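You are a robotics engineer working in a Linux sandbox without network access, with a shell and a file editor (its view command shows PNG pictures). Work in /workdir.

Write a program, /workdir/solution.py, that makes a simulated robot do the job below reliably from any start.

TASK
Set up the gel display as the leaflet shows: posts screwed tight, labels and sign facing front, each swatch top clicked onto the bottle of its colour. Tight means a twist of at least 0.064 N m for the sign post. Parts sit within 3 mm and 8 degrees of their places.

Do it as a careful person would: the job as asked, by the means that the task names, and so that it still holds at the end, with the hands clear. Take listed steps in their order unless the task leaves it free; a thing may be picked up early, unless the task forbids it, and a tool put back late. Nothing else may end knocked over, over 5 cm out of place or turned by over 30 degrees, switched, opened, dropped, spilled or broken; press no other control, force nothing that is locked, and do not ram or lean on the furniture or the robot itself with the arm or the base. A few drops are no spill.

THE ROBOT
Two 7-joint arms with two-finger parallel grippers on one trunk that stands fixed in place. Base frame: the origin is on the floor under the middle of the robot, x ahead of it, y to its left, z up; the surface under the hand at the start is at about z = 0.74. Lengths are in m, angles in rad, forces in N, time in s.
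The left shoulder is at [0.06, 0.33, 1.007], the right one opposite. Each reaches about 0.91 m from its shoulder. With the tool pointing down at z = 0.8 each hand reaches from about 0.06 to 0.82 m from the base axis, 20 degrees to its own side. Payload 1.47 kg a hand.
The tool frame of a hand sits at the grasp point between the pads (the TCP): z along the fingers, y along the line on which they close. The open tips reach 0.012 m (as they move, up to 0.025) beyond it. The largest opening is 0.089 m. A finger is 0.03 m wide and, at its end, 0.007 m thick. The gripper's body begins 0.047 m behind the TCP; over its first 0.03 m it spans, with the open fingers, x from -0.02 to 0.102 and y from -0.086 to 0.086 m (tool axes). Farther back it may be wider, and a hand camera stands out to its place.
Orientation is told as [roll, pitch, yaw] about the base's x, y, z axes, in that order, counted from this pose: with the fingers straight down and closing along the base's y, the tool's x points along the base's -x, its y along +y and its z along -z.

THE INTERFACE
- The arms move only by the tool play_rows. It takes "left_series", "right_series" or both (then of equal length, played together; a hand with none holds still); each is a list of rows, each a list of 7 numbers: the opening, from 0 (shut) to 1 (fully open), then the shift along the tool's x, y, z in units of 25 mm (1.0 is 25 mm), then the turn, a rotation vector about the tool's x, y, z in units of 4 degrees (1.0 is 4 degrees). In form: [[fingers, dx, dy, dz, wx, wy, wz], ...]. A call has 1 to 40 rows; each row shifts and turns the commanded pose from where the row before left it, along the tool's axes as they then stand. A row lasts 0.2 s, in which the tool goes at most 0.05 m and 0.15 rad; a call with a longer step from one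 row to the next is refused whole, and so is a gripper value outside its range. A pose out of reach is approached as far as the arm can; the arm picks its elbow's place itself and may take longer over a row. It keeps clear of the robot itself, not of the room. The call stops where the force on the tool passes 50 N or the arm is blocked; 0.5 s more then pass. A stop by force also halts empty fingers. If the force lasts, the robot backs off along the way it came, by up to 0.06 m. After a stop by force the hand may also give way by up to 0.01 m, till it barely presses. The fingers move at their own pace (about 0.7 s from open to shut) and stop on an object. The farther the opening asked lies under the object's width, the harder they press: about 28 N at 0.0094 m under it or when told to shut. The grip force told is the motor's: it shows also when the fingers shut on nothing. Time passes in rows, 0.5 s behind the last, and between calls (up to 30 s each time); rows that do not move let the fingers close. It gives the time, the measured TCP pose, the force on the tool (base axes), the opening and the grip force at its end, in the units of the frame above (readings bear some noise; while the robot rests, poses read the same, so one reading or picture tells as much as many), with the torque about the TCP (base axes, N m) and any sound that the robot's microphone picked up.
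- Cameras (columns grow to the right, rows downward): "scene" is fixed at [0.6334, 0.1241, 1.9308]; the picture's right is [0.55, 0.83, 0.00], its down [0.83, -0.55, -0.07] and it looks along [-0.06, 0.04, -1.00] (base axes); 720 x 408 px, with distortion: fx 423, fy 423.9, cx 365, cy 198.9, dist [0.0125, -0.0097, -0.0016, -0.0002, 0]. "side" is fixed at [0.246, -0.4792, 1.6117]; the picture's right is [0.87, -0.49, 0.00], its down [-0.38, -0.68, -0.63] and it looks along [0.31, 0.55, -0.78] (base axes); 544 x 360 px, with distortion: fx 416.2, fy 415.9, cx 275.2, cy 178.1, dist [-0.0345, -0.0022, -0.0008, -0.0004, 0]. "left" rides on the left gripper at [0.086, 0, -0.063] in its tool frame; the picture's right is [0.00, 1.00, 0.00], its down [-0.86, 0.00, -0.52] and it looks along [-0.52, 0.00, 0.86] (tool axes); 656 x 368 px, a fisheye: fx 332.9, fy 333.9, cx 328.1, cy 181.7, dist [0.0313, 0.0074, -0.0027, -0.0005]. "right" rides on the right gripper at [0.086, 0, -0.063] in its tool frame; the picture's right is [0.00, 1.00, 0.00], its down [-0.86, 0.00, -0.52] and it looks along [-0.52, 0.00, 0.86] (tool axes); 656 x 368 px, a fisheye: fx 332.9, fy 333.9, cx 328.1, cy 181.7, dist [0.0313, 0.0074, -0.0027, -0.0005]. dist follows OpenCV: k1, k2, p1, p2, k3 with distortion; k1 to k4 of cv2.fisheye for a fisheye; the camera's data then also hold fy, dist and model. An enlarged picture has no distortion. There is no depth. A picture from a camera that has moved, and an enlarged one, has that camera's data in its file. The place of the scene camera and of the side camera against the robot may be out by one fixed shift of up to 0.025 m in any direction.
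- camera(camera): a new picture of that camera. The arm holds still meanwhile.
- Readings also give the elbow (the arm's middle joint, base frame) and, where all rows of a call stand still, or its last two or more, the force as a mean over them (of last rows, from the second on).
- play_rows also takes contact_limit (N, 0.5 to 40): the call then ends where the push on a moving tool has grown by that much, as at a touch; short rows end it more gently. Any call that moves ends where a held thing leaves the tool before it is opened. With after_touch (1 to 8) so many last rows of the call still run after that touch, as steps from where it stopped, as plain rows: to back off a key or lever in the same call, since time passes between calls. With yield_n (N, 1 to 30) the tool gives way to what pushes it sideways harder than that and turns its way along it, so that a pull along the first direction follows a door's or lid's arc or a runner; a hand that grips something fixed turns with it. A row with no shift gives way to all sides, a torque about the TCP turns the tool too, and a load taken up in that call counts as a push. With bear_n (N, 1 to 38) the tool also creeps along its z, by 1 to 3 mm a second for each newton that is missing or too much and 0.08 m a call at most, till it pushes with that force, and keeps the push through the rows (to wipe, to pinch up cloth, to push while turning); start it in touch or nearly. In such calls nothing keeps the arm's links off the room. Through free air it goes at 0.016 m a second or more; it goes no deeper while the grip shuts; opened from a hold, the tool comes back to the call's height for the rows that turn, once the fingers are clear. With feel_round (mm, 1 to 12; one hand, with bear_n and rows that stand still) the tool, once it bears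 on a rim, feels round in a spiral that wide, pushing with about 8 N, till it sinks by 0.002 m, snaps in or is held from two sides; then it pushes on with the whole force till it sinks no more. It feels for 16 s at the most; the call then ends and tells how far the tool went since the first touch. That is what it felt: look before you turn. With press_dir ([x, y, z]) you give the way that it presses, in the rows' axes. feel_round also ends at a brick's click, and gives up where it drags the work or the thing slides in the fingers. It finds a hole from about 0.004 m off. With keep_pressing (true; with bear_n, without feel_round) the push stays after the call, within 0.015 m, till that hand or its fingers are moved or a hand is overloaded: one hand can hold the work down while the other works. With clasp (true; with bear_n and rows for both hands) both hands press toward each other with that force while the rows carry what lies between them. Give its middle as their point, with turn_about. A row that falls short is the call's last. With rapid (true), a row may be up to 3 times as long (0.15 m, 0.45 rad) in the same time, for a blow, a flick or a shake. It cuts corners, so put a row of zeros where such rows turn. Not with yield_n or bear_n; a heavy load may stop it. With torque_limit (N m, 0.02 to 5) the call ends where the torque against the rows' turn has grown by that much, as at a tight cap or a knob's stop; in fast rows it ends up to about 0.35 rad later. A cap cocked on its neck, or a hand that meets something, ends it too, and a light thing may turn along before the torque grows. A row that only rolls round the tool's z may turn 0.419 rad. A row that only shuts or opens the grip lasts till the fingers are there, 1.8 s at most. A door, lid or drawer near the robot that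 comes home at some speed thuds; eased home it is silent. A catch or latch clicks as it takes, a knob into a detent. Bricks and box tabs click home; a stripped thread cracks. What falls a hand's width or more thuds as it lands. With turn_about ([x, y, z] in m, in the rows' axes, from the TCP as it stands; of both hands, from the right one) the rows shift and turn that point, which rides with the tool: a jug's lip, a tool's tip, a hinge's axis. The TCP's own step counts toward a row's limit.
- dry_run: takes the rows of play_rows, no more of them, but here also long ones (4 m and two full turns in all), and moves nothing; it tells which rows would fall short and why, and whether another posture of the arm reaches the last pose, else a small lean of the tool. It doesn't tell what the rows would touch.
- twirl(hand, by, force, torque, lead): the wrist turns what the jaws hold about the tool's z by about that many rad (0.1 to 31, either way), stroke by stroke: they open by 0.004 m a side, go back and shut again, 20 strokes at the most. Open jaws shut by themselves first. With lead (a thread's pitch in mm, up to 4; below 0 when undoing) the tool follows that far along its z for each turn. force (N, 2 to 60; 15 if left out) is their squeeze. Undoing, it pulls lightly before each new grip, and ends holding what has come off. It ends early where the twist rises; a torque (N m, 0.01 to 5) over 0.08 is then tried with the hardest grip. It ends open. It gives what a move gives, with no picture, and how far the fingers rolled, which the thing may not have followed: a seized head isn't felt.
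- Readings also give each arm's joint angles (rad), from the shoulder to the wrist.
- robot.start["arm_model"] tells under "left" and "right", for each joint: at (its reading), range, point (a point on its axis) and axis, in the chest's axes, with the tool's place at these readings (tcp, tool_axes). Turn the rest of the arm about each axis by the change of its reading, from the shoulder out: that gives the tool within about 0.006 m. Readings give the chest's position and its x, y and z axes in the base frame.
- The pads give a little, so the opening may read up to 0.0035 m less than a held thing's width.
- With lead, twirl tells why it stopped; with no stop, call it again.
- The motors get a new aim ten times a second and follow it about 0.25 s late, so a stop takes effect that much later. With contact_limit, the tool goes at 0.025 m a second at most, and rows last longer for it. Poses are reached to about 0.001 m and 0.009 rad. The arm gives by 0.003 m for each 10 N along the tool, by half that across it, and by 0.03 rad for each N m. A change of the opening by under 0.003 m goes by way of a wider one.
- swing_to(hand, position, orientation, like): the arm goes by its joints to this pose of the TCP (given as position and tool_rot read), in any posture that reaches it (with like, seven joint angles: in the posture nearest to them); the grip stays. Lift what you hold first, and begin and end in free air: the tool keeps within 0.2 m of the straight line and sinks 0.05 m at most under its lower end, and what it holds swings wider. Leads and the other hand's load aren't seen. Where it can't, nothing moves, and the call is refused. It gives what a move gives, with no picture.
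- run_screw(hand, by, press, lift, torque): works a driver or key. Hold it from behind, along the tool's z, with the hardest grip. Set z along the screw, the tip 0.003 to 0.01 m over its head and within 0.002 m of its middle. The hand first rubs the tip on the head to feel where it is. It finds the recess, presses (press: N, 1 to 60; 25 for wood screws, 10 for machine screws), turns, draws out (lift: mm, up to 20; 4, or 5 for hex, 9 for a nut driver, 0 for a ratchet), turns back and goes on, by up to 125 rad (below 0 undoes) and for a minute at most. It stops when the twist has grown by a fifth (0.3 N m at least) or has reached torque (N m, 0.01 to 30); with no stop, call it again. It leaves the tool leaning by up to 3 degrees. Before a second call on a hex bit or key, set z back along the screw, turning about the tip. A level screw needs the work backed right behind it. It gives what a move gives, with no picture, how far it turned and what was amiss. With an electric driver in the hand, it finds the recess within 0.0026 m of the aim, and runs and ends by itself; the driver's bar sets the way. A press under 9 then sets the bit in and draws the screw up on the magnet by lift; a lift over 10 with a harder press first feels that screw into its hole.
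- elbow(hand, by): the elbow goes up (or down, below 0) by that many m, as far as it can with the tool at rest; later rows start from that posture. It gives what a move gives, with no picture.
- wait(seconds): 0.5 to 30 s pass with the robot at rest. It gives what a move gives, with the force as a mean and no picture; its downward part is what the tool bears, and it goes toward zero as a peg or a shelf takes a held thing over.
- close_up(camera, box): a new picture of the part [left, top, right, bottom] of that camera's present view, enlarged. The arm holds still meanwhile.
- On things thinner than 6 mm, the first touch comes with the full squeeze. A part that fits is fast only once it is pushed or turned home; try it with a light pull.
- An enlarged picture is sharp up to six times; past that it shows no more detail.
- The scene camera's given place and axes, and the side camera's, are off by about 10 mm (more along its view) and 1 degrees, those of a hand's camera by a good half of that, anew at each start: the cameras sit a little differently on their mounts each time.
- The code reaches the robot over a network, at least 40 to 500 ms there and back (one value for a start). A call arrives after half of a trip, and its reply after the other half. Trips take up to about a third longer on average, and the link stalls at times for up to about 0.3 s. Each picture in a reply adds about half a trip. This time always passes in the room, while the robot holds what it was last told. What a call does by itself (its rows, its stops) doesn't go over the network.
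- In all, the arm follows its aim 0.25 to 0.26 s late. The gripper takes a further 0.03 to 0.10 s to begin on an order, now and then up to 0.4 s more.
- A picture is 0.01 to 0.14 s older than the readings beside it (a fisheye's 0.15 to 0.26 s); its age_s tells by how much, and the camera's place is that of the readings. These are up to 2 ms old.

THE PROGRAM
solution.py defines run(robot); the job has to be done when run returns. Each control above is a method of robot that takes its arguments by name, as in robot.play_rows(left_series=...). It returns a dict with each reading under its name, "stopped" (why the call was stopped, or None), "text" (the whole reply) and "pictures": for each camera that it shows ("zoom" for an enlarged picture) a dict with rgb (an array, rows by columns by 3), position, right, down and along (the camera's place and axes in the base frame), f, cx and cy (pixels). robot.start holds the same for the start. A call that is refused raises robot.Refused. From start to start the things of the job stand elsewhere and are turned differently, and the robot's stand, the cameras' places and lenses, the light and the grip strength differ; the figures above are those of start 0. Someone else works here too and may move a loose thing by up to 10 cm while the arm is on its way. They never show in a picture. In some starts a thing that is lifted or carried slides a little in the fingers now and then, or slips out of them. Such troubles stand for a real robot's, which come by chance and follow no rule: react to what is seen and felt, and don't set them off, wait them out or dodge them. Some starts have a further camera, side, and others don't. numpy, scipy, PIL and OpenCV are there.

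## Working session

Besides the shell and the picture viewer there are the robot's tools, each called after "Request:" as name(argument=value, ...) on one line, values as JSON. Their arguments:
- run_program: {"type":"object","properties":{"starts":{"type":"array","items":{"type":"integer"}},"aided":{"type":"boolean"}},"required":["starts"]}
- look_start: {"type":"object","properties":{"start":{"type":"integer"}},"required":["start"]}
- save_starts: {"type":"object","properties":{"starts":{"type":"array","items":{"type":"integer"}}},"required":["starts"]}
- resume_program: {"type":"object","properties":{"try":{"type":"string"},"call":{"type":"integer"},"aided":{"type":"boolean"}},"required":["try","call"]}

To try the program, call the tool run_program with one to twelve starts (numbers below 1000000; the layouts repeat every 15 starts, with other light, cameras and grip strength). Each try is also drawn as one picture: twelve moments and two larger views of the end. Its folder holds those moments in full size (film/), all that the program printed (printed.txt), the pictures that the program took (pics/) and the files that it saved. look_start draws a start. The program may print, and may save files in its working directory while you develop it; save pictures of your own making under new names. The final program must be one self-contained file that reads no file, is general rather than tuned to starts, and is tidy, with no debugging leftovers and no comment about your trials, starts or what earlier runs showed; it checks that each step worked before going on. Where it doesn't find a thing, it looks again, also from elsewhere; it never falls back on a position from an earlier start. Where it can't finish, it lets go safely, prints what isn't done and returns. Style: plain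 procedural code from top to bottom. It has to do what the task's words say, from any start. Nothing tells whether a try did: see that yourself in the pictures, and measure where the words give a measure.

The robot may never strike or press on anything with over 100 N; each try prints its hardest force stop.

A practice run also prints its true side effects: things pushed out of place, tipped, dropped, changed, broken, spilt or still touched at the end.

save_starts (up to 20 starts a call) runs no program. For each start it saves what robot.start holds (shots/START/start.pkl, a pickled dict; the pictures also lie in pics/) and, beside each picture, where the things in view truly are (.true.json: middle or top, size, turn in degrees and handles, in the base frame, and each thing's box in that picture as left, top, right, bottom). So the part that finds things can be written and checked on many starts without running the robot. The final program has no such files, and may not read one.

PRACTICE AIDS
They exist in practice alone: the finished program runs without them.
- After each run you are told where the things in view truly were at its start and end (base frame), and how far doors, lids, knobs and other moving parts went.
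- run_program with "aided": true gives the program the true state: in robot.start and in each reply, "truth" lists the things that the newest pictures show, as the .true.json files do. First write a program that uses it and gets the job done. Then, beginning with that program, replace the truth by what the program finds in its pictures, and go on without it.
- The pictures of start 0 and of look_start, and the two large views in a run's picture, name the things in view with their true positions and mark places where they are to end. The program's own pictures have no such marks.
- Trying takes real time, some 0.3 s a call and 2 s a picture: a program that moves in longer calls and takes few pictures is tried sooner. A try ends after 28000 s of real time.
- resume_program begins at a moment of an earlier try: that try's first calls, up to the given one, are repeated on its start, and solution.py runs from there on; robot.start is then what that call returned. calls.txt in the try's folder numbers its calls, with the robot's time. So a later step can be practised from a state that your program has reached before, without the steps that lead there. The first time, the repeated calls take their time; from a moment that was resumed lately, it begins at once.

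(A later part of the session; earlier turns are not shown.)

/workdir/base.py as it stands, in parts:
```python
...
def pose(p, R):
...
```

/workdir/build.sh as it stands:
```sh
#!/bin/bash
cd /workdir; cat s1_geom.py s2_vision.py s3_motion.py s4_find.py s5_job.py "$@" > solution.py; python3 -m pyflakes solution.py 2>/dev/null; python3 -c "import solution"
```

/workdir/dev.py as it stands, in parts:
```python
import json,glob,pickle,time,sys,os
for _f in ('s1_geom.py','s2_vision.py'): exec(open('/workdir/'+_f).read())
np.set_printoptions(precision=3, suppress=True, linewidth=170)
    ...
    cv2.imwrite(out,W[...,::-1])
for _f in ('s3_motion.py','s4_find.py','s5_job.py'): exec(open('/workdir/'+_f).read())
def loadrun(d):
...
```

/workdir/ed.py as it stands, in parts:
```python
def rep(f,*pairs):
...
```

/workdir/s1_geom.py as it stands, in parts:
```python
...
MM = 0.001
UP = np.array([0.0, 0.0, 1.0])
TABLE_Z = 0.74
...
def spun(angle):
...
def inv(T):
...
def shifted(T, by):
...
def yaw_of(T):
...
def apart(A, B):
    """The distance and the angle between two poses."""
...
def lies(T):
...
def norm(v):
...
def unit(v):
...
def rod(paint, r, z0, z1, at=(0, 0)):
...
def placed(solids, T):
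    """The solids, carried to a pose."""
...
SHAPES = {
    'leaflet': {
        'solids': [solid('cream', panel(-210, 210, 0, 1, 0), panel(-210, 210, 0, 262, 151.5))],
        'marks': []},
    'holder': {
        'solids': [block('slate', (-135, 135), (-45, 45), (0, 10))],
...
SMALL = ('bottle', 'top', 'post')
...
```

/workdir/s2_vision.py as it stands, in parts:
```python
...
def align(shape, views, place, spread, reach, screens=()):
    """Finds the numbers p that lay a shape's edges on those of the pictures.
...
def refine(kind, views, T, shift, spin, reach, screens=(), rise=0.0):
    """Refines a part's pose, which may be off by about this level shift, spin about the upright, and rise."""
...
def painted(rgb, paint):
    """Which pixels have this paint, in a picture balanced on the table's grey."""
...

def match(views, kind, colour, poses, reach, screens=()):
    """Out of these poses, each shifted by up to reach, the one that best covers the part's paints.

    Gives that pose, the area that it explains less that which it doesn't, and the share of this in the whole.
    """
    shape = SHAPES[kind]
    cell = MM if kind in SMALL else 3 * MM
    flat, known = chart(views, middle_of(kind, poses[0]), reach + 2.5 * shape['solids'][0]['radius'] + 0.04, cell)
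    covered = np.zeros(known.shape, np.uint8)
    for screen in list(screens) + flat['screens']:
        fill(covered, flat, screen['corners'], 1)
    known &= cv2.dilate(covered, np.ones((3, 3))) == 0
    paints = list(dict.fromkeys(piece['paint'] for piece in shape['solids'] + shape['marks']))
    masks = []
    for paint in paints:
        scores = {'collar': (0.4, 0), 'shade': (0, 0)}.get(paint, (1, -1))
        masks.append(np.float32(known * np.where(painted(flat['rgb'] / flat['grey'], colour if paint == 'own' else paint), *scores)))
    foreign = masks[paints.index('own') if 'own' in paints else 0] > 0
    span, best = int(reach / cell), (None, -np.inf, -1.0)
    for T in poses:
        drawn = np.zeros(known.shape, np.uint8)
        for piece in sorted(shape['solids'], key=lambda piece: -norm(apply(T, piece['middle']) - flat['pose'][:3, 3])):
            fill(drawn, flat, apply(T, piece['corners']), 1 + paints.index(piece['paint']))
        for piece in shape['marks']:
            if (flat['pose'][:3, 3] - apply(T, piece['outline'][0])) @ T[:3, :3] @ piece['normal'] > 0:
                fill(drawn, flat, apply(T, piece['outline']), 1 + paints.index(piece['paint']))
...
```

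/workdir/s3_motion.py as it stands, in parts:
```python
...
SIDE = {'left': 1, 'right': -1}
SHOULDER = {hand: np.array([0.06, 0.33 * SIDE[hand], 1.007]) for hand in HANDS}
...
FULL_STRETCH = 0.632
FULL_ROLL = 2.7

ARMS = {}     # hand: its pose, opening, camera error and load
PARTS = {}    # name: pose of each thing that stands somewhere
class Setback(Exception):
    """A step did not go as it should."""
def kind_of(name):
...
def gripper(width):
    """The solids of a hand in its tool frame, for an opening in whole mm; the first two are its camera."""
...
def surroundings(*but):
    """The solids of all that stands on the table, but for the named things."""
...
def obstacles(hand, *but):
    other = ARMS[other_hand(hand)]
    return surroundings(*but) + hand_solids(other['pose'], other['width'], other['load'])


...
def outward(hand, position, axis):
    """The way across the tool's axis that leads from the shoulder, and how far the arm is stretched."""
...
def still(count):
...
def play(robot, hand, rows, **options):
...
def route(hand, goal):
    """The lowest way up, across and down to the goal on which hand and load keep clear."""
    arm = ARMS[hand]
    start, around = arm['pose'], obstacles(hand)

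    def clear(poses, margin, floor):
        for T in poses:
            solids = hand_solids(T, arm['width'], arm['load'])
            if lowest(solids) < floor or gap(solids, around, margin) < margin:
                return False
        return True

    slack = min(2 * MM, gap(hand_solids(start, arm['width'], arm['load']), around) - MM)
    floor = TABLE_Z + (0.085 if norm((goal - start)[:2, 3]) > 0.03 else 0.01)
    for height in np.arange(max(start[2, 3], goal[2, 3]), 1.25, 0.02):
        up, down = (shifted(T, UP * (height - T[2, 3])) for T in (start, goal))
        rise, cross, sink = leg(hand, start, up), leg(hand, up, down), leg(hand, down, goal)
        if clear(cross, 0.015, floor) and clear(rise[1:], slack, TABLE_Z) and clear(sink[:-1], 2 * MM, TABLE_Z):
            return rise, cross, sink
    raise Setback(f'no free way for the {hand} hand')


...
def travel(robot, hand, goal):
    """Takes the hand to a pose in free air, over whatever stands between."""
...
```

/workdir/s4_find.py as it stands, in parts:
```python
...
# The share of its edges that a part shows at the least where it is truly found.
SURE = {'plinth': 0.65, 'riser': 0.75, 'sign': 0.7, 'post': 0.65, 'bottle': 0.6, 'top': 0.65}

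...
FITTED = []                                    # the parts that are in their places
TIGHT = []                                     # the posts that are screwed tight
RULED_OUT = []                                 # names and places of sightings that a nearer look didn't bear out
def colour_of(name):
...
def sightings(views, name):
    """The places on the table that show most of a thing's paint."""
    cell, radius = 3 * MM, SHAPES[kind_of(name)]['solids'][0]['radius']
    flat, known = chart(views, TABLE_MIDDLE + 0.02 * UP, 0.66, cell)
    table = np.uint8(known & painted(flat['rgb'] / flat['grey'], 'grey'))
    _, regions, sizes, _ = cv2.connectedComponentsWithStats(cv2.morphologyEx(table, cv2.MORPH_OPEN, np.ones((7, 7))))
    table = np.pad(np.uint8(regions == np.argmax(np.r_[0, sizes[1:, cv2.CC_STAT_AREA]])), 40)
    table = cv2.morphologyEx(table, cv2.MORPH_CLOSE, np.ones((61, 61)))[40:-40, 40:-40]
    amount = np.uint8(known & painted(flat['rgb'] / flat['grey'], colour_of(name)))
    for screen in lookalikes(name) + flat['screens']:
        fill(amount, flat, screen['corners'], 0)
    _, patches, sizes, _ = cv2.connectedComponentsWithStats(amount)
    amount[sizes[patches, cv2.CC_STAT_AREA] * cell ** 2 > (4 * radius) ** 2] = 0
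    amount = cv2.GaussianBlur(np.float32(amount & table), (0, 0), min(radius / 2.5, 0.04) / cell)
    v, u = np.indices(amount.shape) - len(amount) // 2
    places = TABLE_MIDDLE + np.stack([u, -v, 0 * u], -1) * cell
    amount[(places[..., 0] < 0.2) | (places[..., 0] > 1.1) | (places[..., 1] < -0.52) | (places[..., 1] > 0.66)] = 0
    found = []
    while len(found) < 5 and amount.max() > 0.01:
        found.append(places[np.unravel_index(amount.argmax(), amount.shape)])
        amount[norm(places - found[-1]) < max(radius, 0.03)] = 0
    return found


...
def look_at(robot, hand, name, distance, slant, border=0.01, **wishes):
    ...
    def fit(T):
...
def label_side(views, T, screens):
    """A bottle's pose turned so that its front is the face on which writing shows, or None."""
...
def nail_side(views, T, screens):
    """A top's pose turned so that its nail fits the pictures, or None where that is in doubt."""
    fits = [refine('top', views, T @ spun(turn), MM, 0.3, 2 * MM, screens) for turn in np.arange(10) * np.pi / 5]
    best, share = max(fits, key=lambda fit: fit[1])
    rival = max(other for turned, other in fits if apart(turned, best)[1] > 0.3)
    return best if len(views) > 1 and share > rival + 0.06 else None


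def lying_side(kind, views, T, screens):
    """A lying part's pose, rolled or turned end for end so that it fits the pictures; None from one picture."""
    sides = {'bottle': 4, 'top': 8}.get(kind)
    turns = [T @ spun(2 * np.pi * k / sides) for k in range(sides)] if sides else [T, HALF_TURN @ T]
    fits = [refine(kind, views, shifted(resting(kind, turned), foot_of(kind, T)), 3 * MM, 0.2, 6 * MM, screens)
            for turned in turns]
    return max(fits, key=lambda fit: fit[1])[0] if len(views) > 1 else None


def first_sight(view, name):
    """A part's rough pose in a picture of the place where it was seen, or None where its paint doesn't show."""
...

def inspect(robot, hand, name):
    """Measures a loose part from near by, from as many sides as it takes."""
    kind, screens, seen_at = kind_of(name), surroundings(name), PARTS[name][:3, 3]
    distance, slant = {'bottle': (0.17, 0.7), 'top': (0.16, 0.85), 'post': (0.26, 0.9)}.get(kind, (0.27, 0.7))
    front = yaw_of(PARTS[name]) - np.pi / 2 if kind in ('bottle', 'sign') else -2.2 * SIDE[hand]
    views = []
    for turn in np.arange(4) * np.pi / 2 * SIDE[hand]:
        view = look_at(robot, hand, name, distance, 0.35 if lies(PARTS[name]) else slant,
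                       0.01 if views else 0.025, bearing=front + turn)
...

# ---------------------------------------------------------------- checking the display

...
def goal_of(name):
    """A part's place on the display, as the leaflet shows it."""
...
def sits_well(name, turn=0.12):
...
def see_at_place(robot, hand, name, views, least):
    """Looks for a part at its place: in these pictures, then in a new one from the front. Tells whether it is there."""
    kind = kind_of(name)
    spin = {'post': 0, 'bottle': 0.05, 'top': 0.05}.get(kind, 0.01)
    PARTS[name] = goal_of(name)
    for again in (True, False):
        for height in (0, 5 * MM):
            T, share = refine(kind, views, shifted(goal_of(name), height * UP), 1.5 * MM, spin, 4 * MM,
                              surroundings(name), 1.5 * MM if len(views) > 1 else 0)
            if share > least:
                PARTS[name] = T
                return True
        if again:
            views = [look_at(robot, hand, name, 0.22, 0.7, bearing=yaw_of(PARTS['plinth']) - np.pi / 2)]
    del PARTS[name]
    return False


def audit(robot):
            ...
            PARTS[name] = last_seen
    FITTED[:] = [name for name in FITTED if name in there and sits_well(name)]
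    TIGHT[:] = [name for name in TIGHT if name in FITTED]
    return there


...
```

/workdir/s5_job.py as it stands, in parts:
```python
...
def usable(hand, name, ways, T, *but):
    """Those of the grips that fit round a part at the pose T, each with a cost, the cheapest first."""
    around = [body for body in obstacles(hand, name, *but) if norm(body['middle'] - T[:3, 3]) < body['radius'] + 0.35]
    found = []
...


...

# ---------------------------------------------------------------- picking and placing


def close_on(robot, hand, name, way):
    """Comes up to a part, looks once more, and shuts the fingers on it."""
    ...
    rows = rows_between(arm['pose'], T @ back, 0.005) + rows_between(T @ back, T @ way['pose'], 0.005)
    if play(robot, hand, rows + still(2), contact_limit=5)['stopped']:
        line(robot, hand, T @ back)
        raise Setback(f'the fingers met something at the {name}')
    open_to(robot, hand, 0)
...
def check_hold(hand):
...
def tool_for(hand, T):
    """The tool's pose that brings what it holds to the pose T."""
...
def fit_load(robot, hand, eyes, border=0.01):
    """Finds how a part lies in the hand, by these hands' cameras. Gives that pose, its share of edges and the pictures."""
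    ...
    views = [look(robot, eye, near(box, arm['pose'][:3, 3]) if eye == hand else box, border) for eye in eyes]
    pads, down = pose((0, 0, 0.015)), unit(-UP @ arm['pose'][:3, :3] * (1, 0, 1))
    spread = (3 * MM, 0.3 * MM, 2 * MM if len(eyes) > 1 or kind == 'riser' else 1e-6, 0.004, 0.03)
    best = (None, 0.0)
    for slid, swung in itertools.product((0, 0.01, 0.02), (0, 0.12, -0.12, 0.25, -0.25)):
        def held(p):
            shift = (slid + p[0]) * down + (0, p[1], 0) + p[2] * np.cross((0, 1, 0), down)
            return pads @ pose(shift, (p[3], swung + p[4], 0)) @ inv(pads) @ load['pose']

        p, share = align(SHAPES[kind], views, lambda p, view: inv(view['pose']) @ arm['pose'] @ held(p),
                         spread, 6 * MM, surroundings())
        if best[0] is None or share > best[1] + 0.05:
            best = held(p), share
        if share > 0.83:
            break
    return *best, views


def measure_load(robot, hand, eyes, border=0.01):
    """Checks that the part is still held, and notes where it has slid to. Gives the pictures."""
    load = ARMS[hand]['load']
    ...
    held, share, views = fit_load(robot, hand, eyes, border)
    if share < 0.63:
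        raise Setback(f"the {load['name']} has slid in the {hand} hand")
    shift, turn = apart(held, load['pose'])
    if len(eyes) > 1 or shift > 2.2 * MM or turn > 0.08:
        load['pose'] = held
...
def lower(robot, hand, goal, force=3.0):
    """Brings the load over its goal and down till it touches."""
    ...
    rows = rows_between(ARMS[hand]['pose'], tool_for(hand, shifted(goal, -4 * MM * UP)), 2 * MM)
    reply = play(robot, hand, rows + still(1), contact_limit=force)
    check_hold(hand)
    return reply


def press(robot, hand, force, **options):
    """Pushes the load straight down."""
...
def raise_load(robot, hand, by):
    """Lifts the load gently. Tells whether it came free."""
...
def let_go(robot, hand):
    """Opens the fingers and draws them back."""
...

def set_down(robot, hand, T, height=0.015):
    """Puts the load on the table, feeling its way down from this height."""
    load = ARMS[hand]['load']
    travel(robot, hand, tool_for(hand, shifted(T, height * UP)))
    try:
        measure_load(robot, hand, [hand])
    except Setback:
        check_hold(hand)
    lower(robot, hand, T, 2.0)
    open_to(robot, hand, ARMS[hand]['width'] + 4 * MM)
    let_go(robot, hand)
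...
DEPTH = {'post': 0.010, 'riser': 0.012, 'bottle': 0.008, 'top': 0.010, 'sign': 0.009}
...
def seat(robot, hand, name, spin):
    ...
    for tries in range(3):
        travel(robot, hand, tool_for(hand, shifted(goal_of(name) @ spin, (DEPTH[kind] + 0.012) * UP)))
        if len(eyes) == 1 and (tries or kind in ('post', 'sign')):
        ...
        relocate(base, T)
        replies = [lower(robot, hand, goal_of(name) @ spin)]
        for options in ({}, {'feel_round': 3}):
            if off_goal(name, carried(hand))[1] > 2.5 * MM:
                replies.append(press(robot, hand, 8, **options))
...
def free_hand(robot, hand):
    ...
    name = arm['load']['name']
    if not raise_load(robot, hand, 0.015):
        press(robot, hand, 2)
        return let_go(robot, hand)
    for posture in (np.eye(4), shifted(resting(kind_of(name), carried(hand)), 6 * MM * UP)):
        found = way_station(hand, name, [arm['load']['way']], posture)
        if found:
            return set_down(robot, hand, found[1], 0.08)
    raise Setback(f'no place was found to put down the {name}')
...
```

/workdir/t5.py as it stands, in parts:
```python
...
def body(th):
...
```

```bash
cd /workdir && grep -n "hand_solids(" s?_*.py dev.py | cut -c1-60 | tr '\n' ';' && sed -i -E "s/hand_solids\(other\['pose'\]/hand_solids(other_hand(hand), other['pose']/; s/hand_solids\((T|P|start|arm\['pose'\]), /hand_solids(hand, \1, /g" s3_motion.py s5_job.py && sed -i -E "s/hand_solids\((v\['tool'\]|v\['given'\]@inv\(MOUNT\)|tool),/hand_solids(l['camera'],\1,/g" dev.py t31.py t32.py t33.py && python3 - <<'E'
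from ed import rep
rep('s3_motion.py','''def hand_solids(hand, T, width, load=None):
    solids = placed(gripper(int(round(width / MM))), T)
''','''WRIST, FOREARM = [rod(None, 47, -65, 65)], [rod(None, 43, 0, 250)]


def pointing(origin, way):
    """A pose whose z points along a way that is not upright."""
    return pose(origin, unit(np.cross(UP, way)) * np.arccos(unit(way)[2]))


def hand_solids(hand, T, width, load=None):
    """The solids of a hand at the pose T, with its wrist, its forearm and its load."""
    way = outward(hand, T[:3, 3], T[:3, 2])[0]
    wrist = T[:3, 3] - 0.247 * T[:3, 2] - 0.076 * way
    solids = (placed(gripper(int(round(width / MM))), T) + placed(WRIST, pointing(wrist, np.cross(T[:3, 2], way)))
              + placed(FOREARM, pointing(wrist, SHOULDER[hand] + 0.15 * UP - wrist)))
''',
'''    def clear(poses, margin, floor):
        for T in poses:
            solids = hand_solids(hand, T, arm['width'], arm['load'])
''','''    def clear(poses, margin, floor):
        for T in poses:
            solids = hand_solids(hand, T, arm['width'], arm['load'])
''',
'''        if clear(cross, 0.015, floor) and clear(rise[1:], slack, TABLE_Z) and clear(sink[:-1], 2 * MM, TABLE_Z):
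''','''        slid = [shifted(T, -slide * UP) for T in cross if slide]
        if (clear(cross, 0.015, floor) and clear(slid, 2 * MM, TABLE_Z)
                and clear(rise[1:], slack, TABLE_Z) and clear(sink[:-1], 2 * MM, TABLE_Z)):
''',
'''    floor = TABLE_Z + (0.085 if norm((goal - start)[:2, 3]) > 0.03 else 0.01)
''','''    far = norm((goal - start)[:2, 3]) > 0.03
    floor, slide = TABLE_Z + (0.085 if far else 0.01), SLIDE[kind_of(arm['load']['name'])] if far and arm['load'] else 0
''',
'''FULL_ROLL = 2.7
''','''FULL_ROLL = 2.7
SLIDE = {'post': 0.036, 'riser': 0.026, 'bottle': 0.024, 'top': 0.011, 'sign': 0.023}    # how far a load may slide and stay held
''')

rep('s2_vision.py','''def match(views''','''def slender(mask, kind, cell):
    """A mask of paint without the stretches that are too broad for a small part."""
    if kind not in SMALL:
        return mask
    size = int(3 * np.ptp(SHAPES[kind]['solids'][0]['corners'][:, 0]) / cell)
    broad = cv2.blur(np.float32(mask), (size, size)) > 0.65
    return mask & (cv2.dilate(np.uint8(broad), np.ones((size, size))) == 0)


def match(views''',
'''        scores = {'collar': (0.4, 0), 'shade': (0, 0)}.get(paint, (1, -1))
        masks.append(np.float32(known * np.where(painted(flat['rgb'] / flat['grey'], colour if paint == 'own' else paint), *scores)))
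''','''        mask = painted(flat['rgb'] / flat['grey'], colour if paint == 'own' else paint)
        if paint in ('own', 'brass', 'shine'):
            mask = slender(mask, kind, cell)
        masks.append(np.float32(known * np.where(mask, *{'collar': (0.4, 0), 'shade': (0, 0)}.get(paint, (1, -1)))))
''')
s=open('s4_find.py').read();a=s.index('def inspect(');b=s.index('# ---------------------------------------------------------------- checking')
rep('s4_find.py','''    amount = np.uint8(known & painted(flat['rgb'] / flat['grey'], colour_of(name)))
''','''    amount = np.uint8(known & slender(painted(flat['rgb'] / flat['grey'], colour_of(name)), kind_of(name), cell))
''',
s[a:b],'''def levels(T, eye):
    """The poses, on the table and on the holder, that look like this one from an eye."""
    ray = T[:3, 3] + 0.03 * UP - eye
    return [shifted(T, ray * (z - T[2, 3]) / ray[2]) for z in (TABLE_Z, TABLE_Z + 0.01)]


def inspect(robot, hand, name):
    """Measures a loose part from near by, from as many sides as it takes."""
    kind, screens, seen_at = kind_of(name), surroundings(name), PARTS[name][:3, 3]
    distance, slant = {'bottle': (0.17, 0.7), 'top': (0.16, 0.85), 'post': (0.26, 0.9)}.get(kind, (0.27, 0.7))
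    front = yaw_of(PARTS[name]) - np.pi / 2 if kind in ('bottle', 'sign') else -2.2 * SIDE[hand]
    views = []
    for turn in (-0.5, 0.5, 0, 1) if kind == 'sign' else np.arange(4) * np.pi / 2 * SIDE[hand]:
        view = look_at(robot, hand, name, distance, 0.35 if lies(PARTS[name]) else slant,
                       0.01 if views else 0.025, bearing=front + turn)
        T = PARTS[name] if views else first_sight(view, name)
        if T is None:
            break
        spin = 0.2 if lies(T) or kind == 'bottle' else 0 if kind in SMALL else 0.03
        starts = [T]
        if kind in ('post', 'sign') and not lies(T):
            away = unit((T - view['pose'])[:3, 3] * (1, 1, 0))
            starts += levels(T, views[0]['pose'][:3, 3]) if views else [shifted(T, k * away) for k in (-7 * MM, 7 * MM)]
        T, share = max((refine(kind, views + [view], start, 3 * MM, spin, 4 * MM, screens) for start in starts),
                       key=lambda fit: fit[1])
        if share < (0.4 if kind == 'top' else SURE[kind]):
            continue
        views.append(view)
        PARTS[name] = T
        if kind == 'bottle' and not lies(T):
            T = label_side(views, T, screens)
        elif len(views) < 2 and kind != 'riser':
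            continue
        elif lies(T):
            T = lying_side(kind, views, T, screens)
        elif kind == 'top':
            T = nail_side(views, T, screens)
        if T is not None:
            PARTS[name] = refine(kind, views, T, MM, spin, 1.5 * MM, screens)[0]
            return
    if len(views) < 2:
        RULED_OUT.append((name, seen_at))
        raise Setback(f'the {name} is not where it was seen')
    raise Setback(f'the front of the {name} was not made out')


''',
"    return best if len(views) > 1 and share > rival + 0.06 else None","    return best if share > rival + 0.06 else None",
"so that it fits the pictures; None from one picture.","so that it fits the pictures.",
"    return max(fits, key=lambda fit: fit[1])[0] if len(views) > 1 else None","    return max(fits, key=lambda fit: fit[1])[0]",
"surroundings(name), 1.5 * MM if len(views) > 1 else 0)","surroundings(name), 1.5 * MM if len(views) > 1 and kind != 'post' else 0)",
"    FITTED[:] = [name for name in FITTED if name in there and sits_well(name)]\n","    FITTED[:] = [name for name in FITTED if name in there and (name in TIGHT or sits_well(name))]\n",
"'riser': 0.75,","'riser': 0.72,")

s=open('s5_job.py').read();a=s.index("    pads, down = pose((0, 0, 0.015))");b=s.index('def measure_load')
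rep('s5_job.py',s[a:b],'''    pads, down = pose((0, 0, 0.015)), unit(-UP @ arm['pose'][:3, :3] * (1, 0, 1))
    spins = (0, 0.25, -0.25) if kind in ('bottle', 'top') else (0,)
    spread = (3 * MM, 0.3 * MM, 2 * MM if len(eyes) > 1 or kind == 'riser' else 1e-6, 0.004, 0.03, 0.08 if spins[1:] else 1e-6)
    best = (None, 0.0)
    for swung, slid, turned in itertools.product((0, 0.12, -0.12, 0.25, -0.25), np.arange(0, SLIDE[kind] + 0.005, 0.008), spins):
        def held(p):
            shift = (slid + p[0]) * down + (0, p[1], 0) + p[2] * np.cross((0, 1, 0), down)
            return pads @ pose(shift, (p[3], swung + p[4], 0)) @ inv(pads) @ load['pose'] @ spun(turned + p[5])

        p, share = align(SHAPES[kind], views, lambda p, view: inv(view['pose']) @ arm['pose'] @ held(p),
                         spread, 6 * MM, surroundings())
        if best[0] is None or share > best[1] + 0.05:
            best = held(p), share
        if share > 0.83:
            break
    return *best, views


''',
"shift > 2.2 * MM or turn > 0.08:","shift > 2.2 * MM or turn > 0.07:",
"< body['radius'] + 0.35]","< body['radius'] + 0.5]",
'''    if play(robot, hand, rows + still(2), contact_limit=5)['stopped']:
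''','''    stopped = play(robot, hand, rows + still(2), contact_limit=5)['stopped']
    if stopped or apart(arm['pose'], T @ way['pose'])[0] > 5 * MM:
''',
"raise Setback(f'the fingers met something at the {name}')","raise Setback(f'the {hand} hand met something at the {name}')",
'''    reply = play(robot, hand, rows + still(1), contact_limit=force)
    check_hold(hand)
    return reply
''','''    return play(robot, hand, rows + still(1), contact_limit=force)
''',
'''        replies = [lower(robot, hand, goal_of(name) @ spin)]
''','''        replies = [lower(robot, hand, goal_of(name) @ spin)]
        check_hold(hand)
''',
'''def set_down(robot, hand, T, height=0.015):
    """Puts the load on the table, feeling its way down from this height."""
    load = ARMS[hand]['load']
    travel(robot, hand, tool_for(hand, shifted(T, height * UP)))
    try:
        measure_load(robot, hand, [hand])
    except Setback:
        check_hold(hand)
    lower(robot, hand, T, 2.0)
''','''def set_down(robot, hand, T, margin=0.005):
    """Puts the load on the table, feeling its way down."""
    load = ARMS[hand]['load']
    travel(robot, hand, tool_for(hand, shifted(T, (SLIDE[kind_of(load['name'])] + margin) * UP)))
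    held, share, _ = fit_load(robot, hand, [hand])
    if share > HELD:
        load['pose'] = held if apart(held, load['pose'])[0] > 2.2 * MM else load['pose']
    lower(robot, hand, T, 2.0)
''',
"    if share < 0.63:\n","    if share < HELD:\n",
"# ---------------------------------------------------------------- picking and placing\n","# ---------------------------------------------------------------- picking and placing\n\nHELD = 0.63    # the share of its edges that a part shows at the least where it truly lies in the hand\n",
"(DEPTH[kind] + 0.012) * UP)))","(DEPTH[kind] + SLIDE[kind] + 2 * MM) * UP)))",
"return set_down(robot, hand, found[1], 0.08)","return set_down(robot, hand, found[1], 0.04)",
'''    if not raise_load(robot, hand, 0.015):
        press(robot, hand, 2)
        return let_go(robot, hand)
''','''    if not raise_load(robot, hand, 0.015) and arm['width'] > 5 * MM:
        press(robot, hand, 2)
        return let_go(robot, hand)
''')
E
sed -i 's/S.lying_side=.*/S.lying_side=lambda kind,views,T,s:T/; s/S.nail_side=.*/S.nail_side=lambda views,T,s:T/' mock.py
export OMP_NUM_THREADS=1; ./build.sh; python3 mock.py 0 1 2 3 4 5 6 7 8 9 10 11 12 13 14 | sed -E 's/ (redB|oraB|yelB|greB|redT|oraT|yelT|greT|teaB|bluB|purB|pinB|teaT|bluT|purT|pinT)\b/./g'
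```

```text
s3_motion.py:42:def hand_solids(T, width, load=None):;s3_motion.py:64:    return surroundings(*but) + hand_solids(;s3_motion.py:169:            solids = hand_solids(T, arm['wi;s3_motion.py:174:    slack = min(2 * MM, gap(hand_solids(sta;s3_motion.py:261:    view['screens'] = hand_solids(arm['pose;s3_motion.py:294:        solids = hand_solids(T, arm['width';s5_job.py:82:        solids = hand_solids(P, way['opening']);s5_job.py:404:            clear = min(gap(hand_solids(T, way;dev.py:34:            v['screens']=hand_solids(v['tool'],a[';dev.py:73:            a=l['arms'][l['camera']];v['pose']=v[';dev.py:88:    l=L[k-1];v=loadv(fs[k-1]);a=l['arms'][l['camer;0 P(0.46,0.04,-160) greTl. pliPl44 firP10 firP secP10 secP risR30 risR redB10...... greTl........ sigS22 t=1123 calls=565 cpu=65 
1 P(0.47,0.03,-157). pliPl44 firP30 firP secP20 secP risR74 risR...... yelT10......... sigS52 t=1108 calls=557 cpu=57 
2 P(0.46,0.03,-18) pliPl44 firP10 firP secP secP risR40 risR.. yelB10............. sigS15 t=1060 calls=531 cpu=61 
3 P(0.49,-0.01,-23) pliP44 firP firP secP secP risR30 risR............. bluTl.. sigS7 t=1058 calls=530 cpu=53 
4 P(0.46,0.03,-165) pliPl44 firP20 firP secP10 secP risR55 risR.. yelB20.............. sigS30 t=1070 calls=541 cpu=54 
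5 P(0.48,0.02,-178) pliPl44 firP10 firP secP10 secP risR73 risR......... bluB10. pinB10.... sigS22 t=1084 calls=531 cpu=51 
6 P(0.48,-0.01,34) pliPl44 firP10 firP secP10 secP risR12............. bluTl.. sigS30 t=1022 calls=515 cpu=51 
7 P(0.50,0.02,105) pliPl44 firP10 firP secP10 secP risR73 risR............. bluT10.. sigS22 t=1022 calls=521 cpu=49 
8 P(0.48,-0.02,-12). pliP44 firP10 firP secP10 secP risR40 risR redB20.. yelB10............. sigS15 t=1118 calls=563 cpu=65 
9 P(0.46,0.01,-9) pliPl44 firP10 firP secP secP risR30 risR.. yelB10............. sigS15 t=1066 calls=534 cpu=61 
10 P(0.43,0.08,-61). pliPl44 firP20 firP secP10 secP risR40 risR redB10............... sigS30 t=1116 calls=550 cpu=57 
11 P(0.49,0.01,68).. pliPl44 firP10 firP secP10 secP risR32 risR...... yelTl20 yelTl......... sigS22 t=1159 calls=593 cpu=58 
12 P(0.46,0.00,-7) pliPl44 firP10 firP secP10 secP risR10.. yelB20.............. sigS15 t=1008 calls=525 cpu=50 
13 P(0.49,0.02,-172) firP10 firP secP10 secP risR40 risR................ sigS15 t=999 calls=515 cpu=52 
14 P(0.46,0.03,-169) pliPl44 firP10 firP secP secP risR30 risR redB10............. purT20.. sigS15 t=1086 calls=548 cpu=50 
```

```bash
cd /workdir && ls && wc -l s*.py && cat build.sh && ls runs | tail -20
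```

```text
ba.py
base.py
build.sh
dbg.py
debug.txt
dev.py
dv.sh
e1.py
e10.py
e11.py
e12.py
e13.py
e2.py
e3.py
e4.py
e5.py
e6.py
e7.py
e8.py
e9.py
ed.py
grid.py
layouts.pkl
maps.py
meas.py
mock.py
mont.py
old
pics
pr.sh
pv.py
runs
s1_geom.py
s2_vision.py
s3_motion.py
s4_find.py
s5_job.py
shares.py
shots
solution.py
start0
t1.py
t10.py
t11.py
t12.py
t13.py
t14.py
t15.py
t16.py
t17.py
t18.py
t19.py
t2.py
t20.py
t21.py
t22.py
t23.py
t24.py
t25.py
t26.py
t27.py
t28.py
t29.py
t3.py
t30.py
t31.pkl
t31.py
t32.py
t33.py
t4.py
t5.py
t6.py
t7.py
t8.py
t9.py
x1.py
   232 s1_geom.py
   232 s2_vision.py
   322 s3_motion.py
   443 s4_find.py
   624 s5_job.py
    13 shares.py
  1853 solution.py
  3719 total
#!/bin/bash
cd /workdir; cat s1_geom.py s2_vision.py s3_motion.py s4_find.py s5_job.py "$@" > solution.py; python3 -m pyflakes solution.py 2>/dev/null; python3 -c "import solution"
022_start5
022_start6
022_start9
023_start5
024_start3
024_start5
024_start6
024_start9
025_start12
025_start13
025_start2
025_start7
026_start100
026_start101
026_start102
026_start103
026_start104
026_start105
026_start106
026_start107
```

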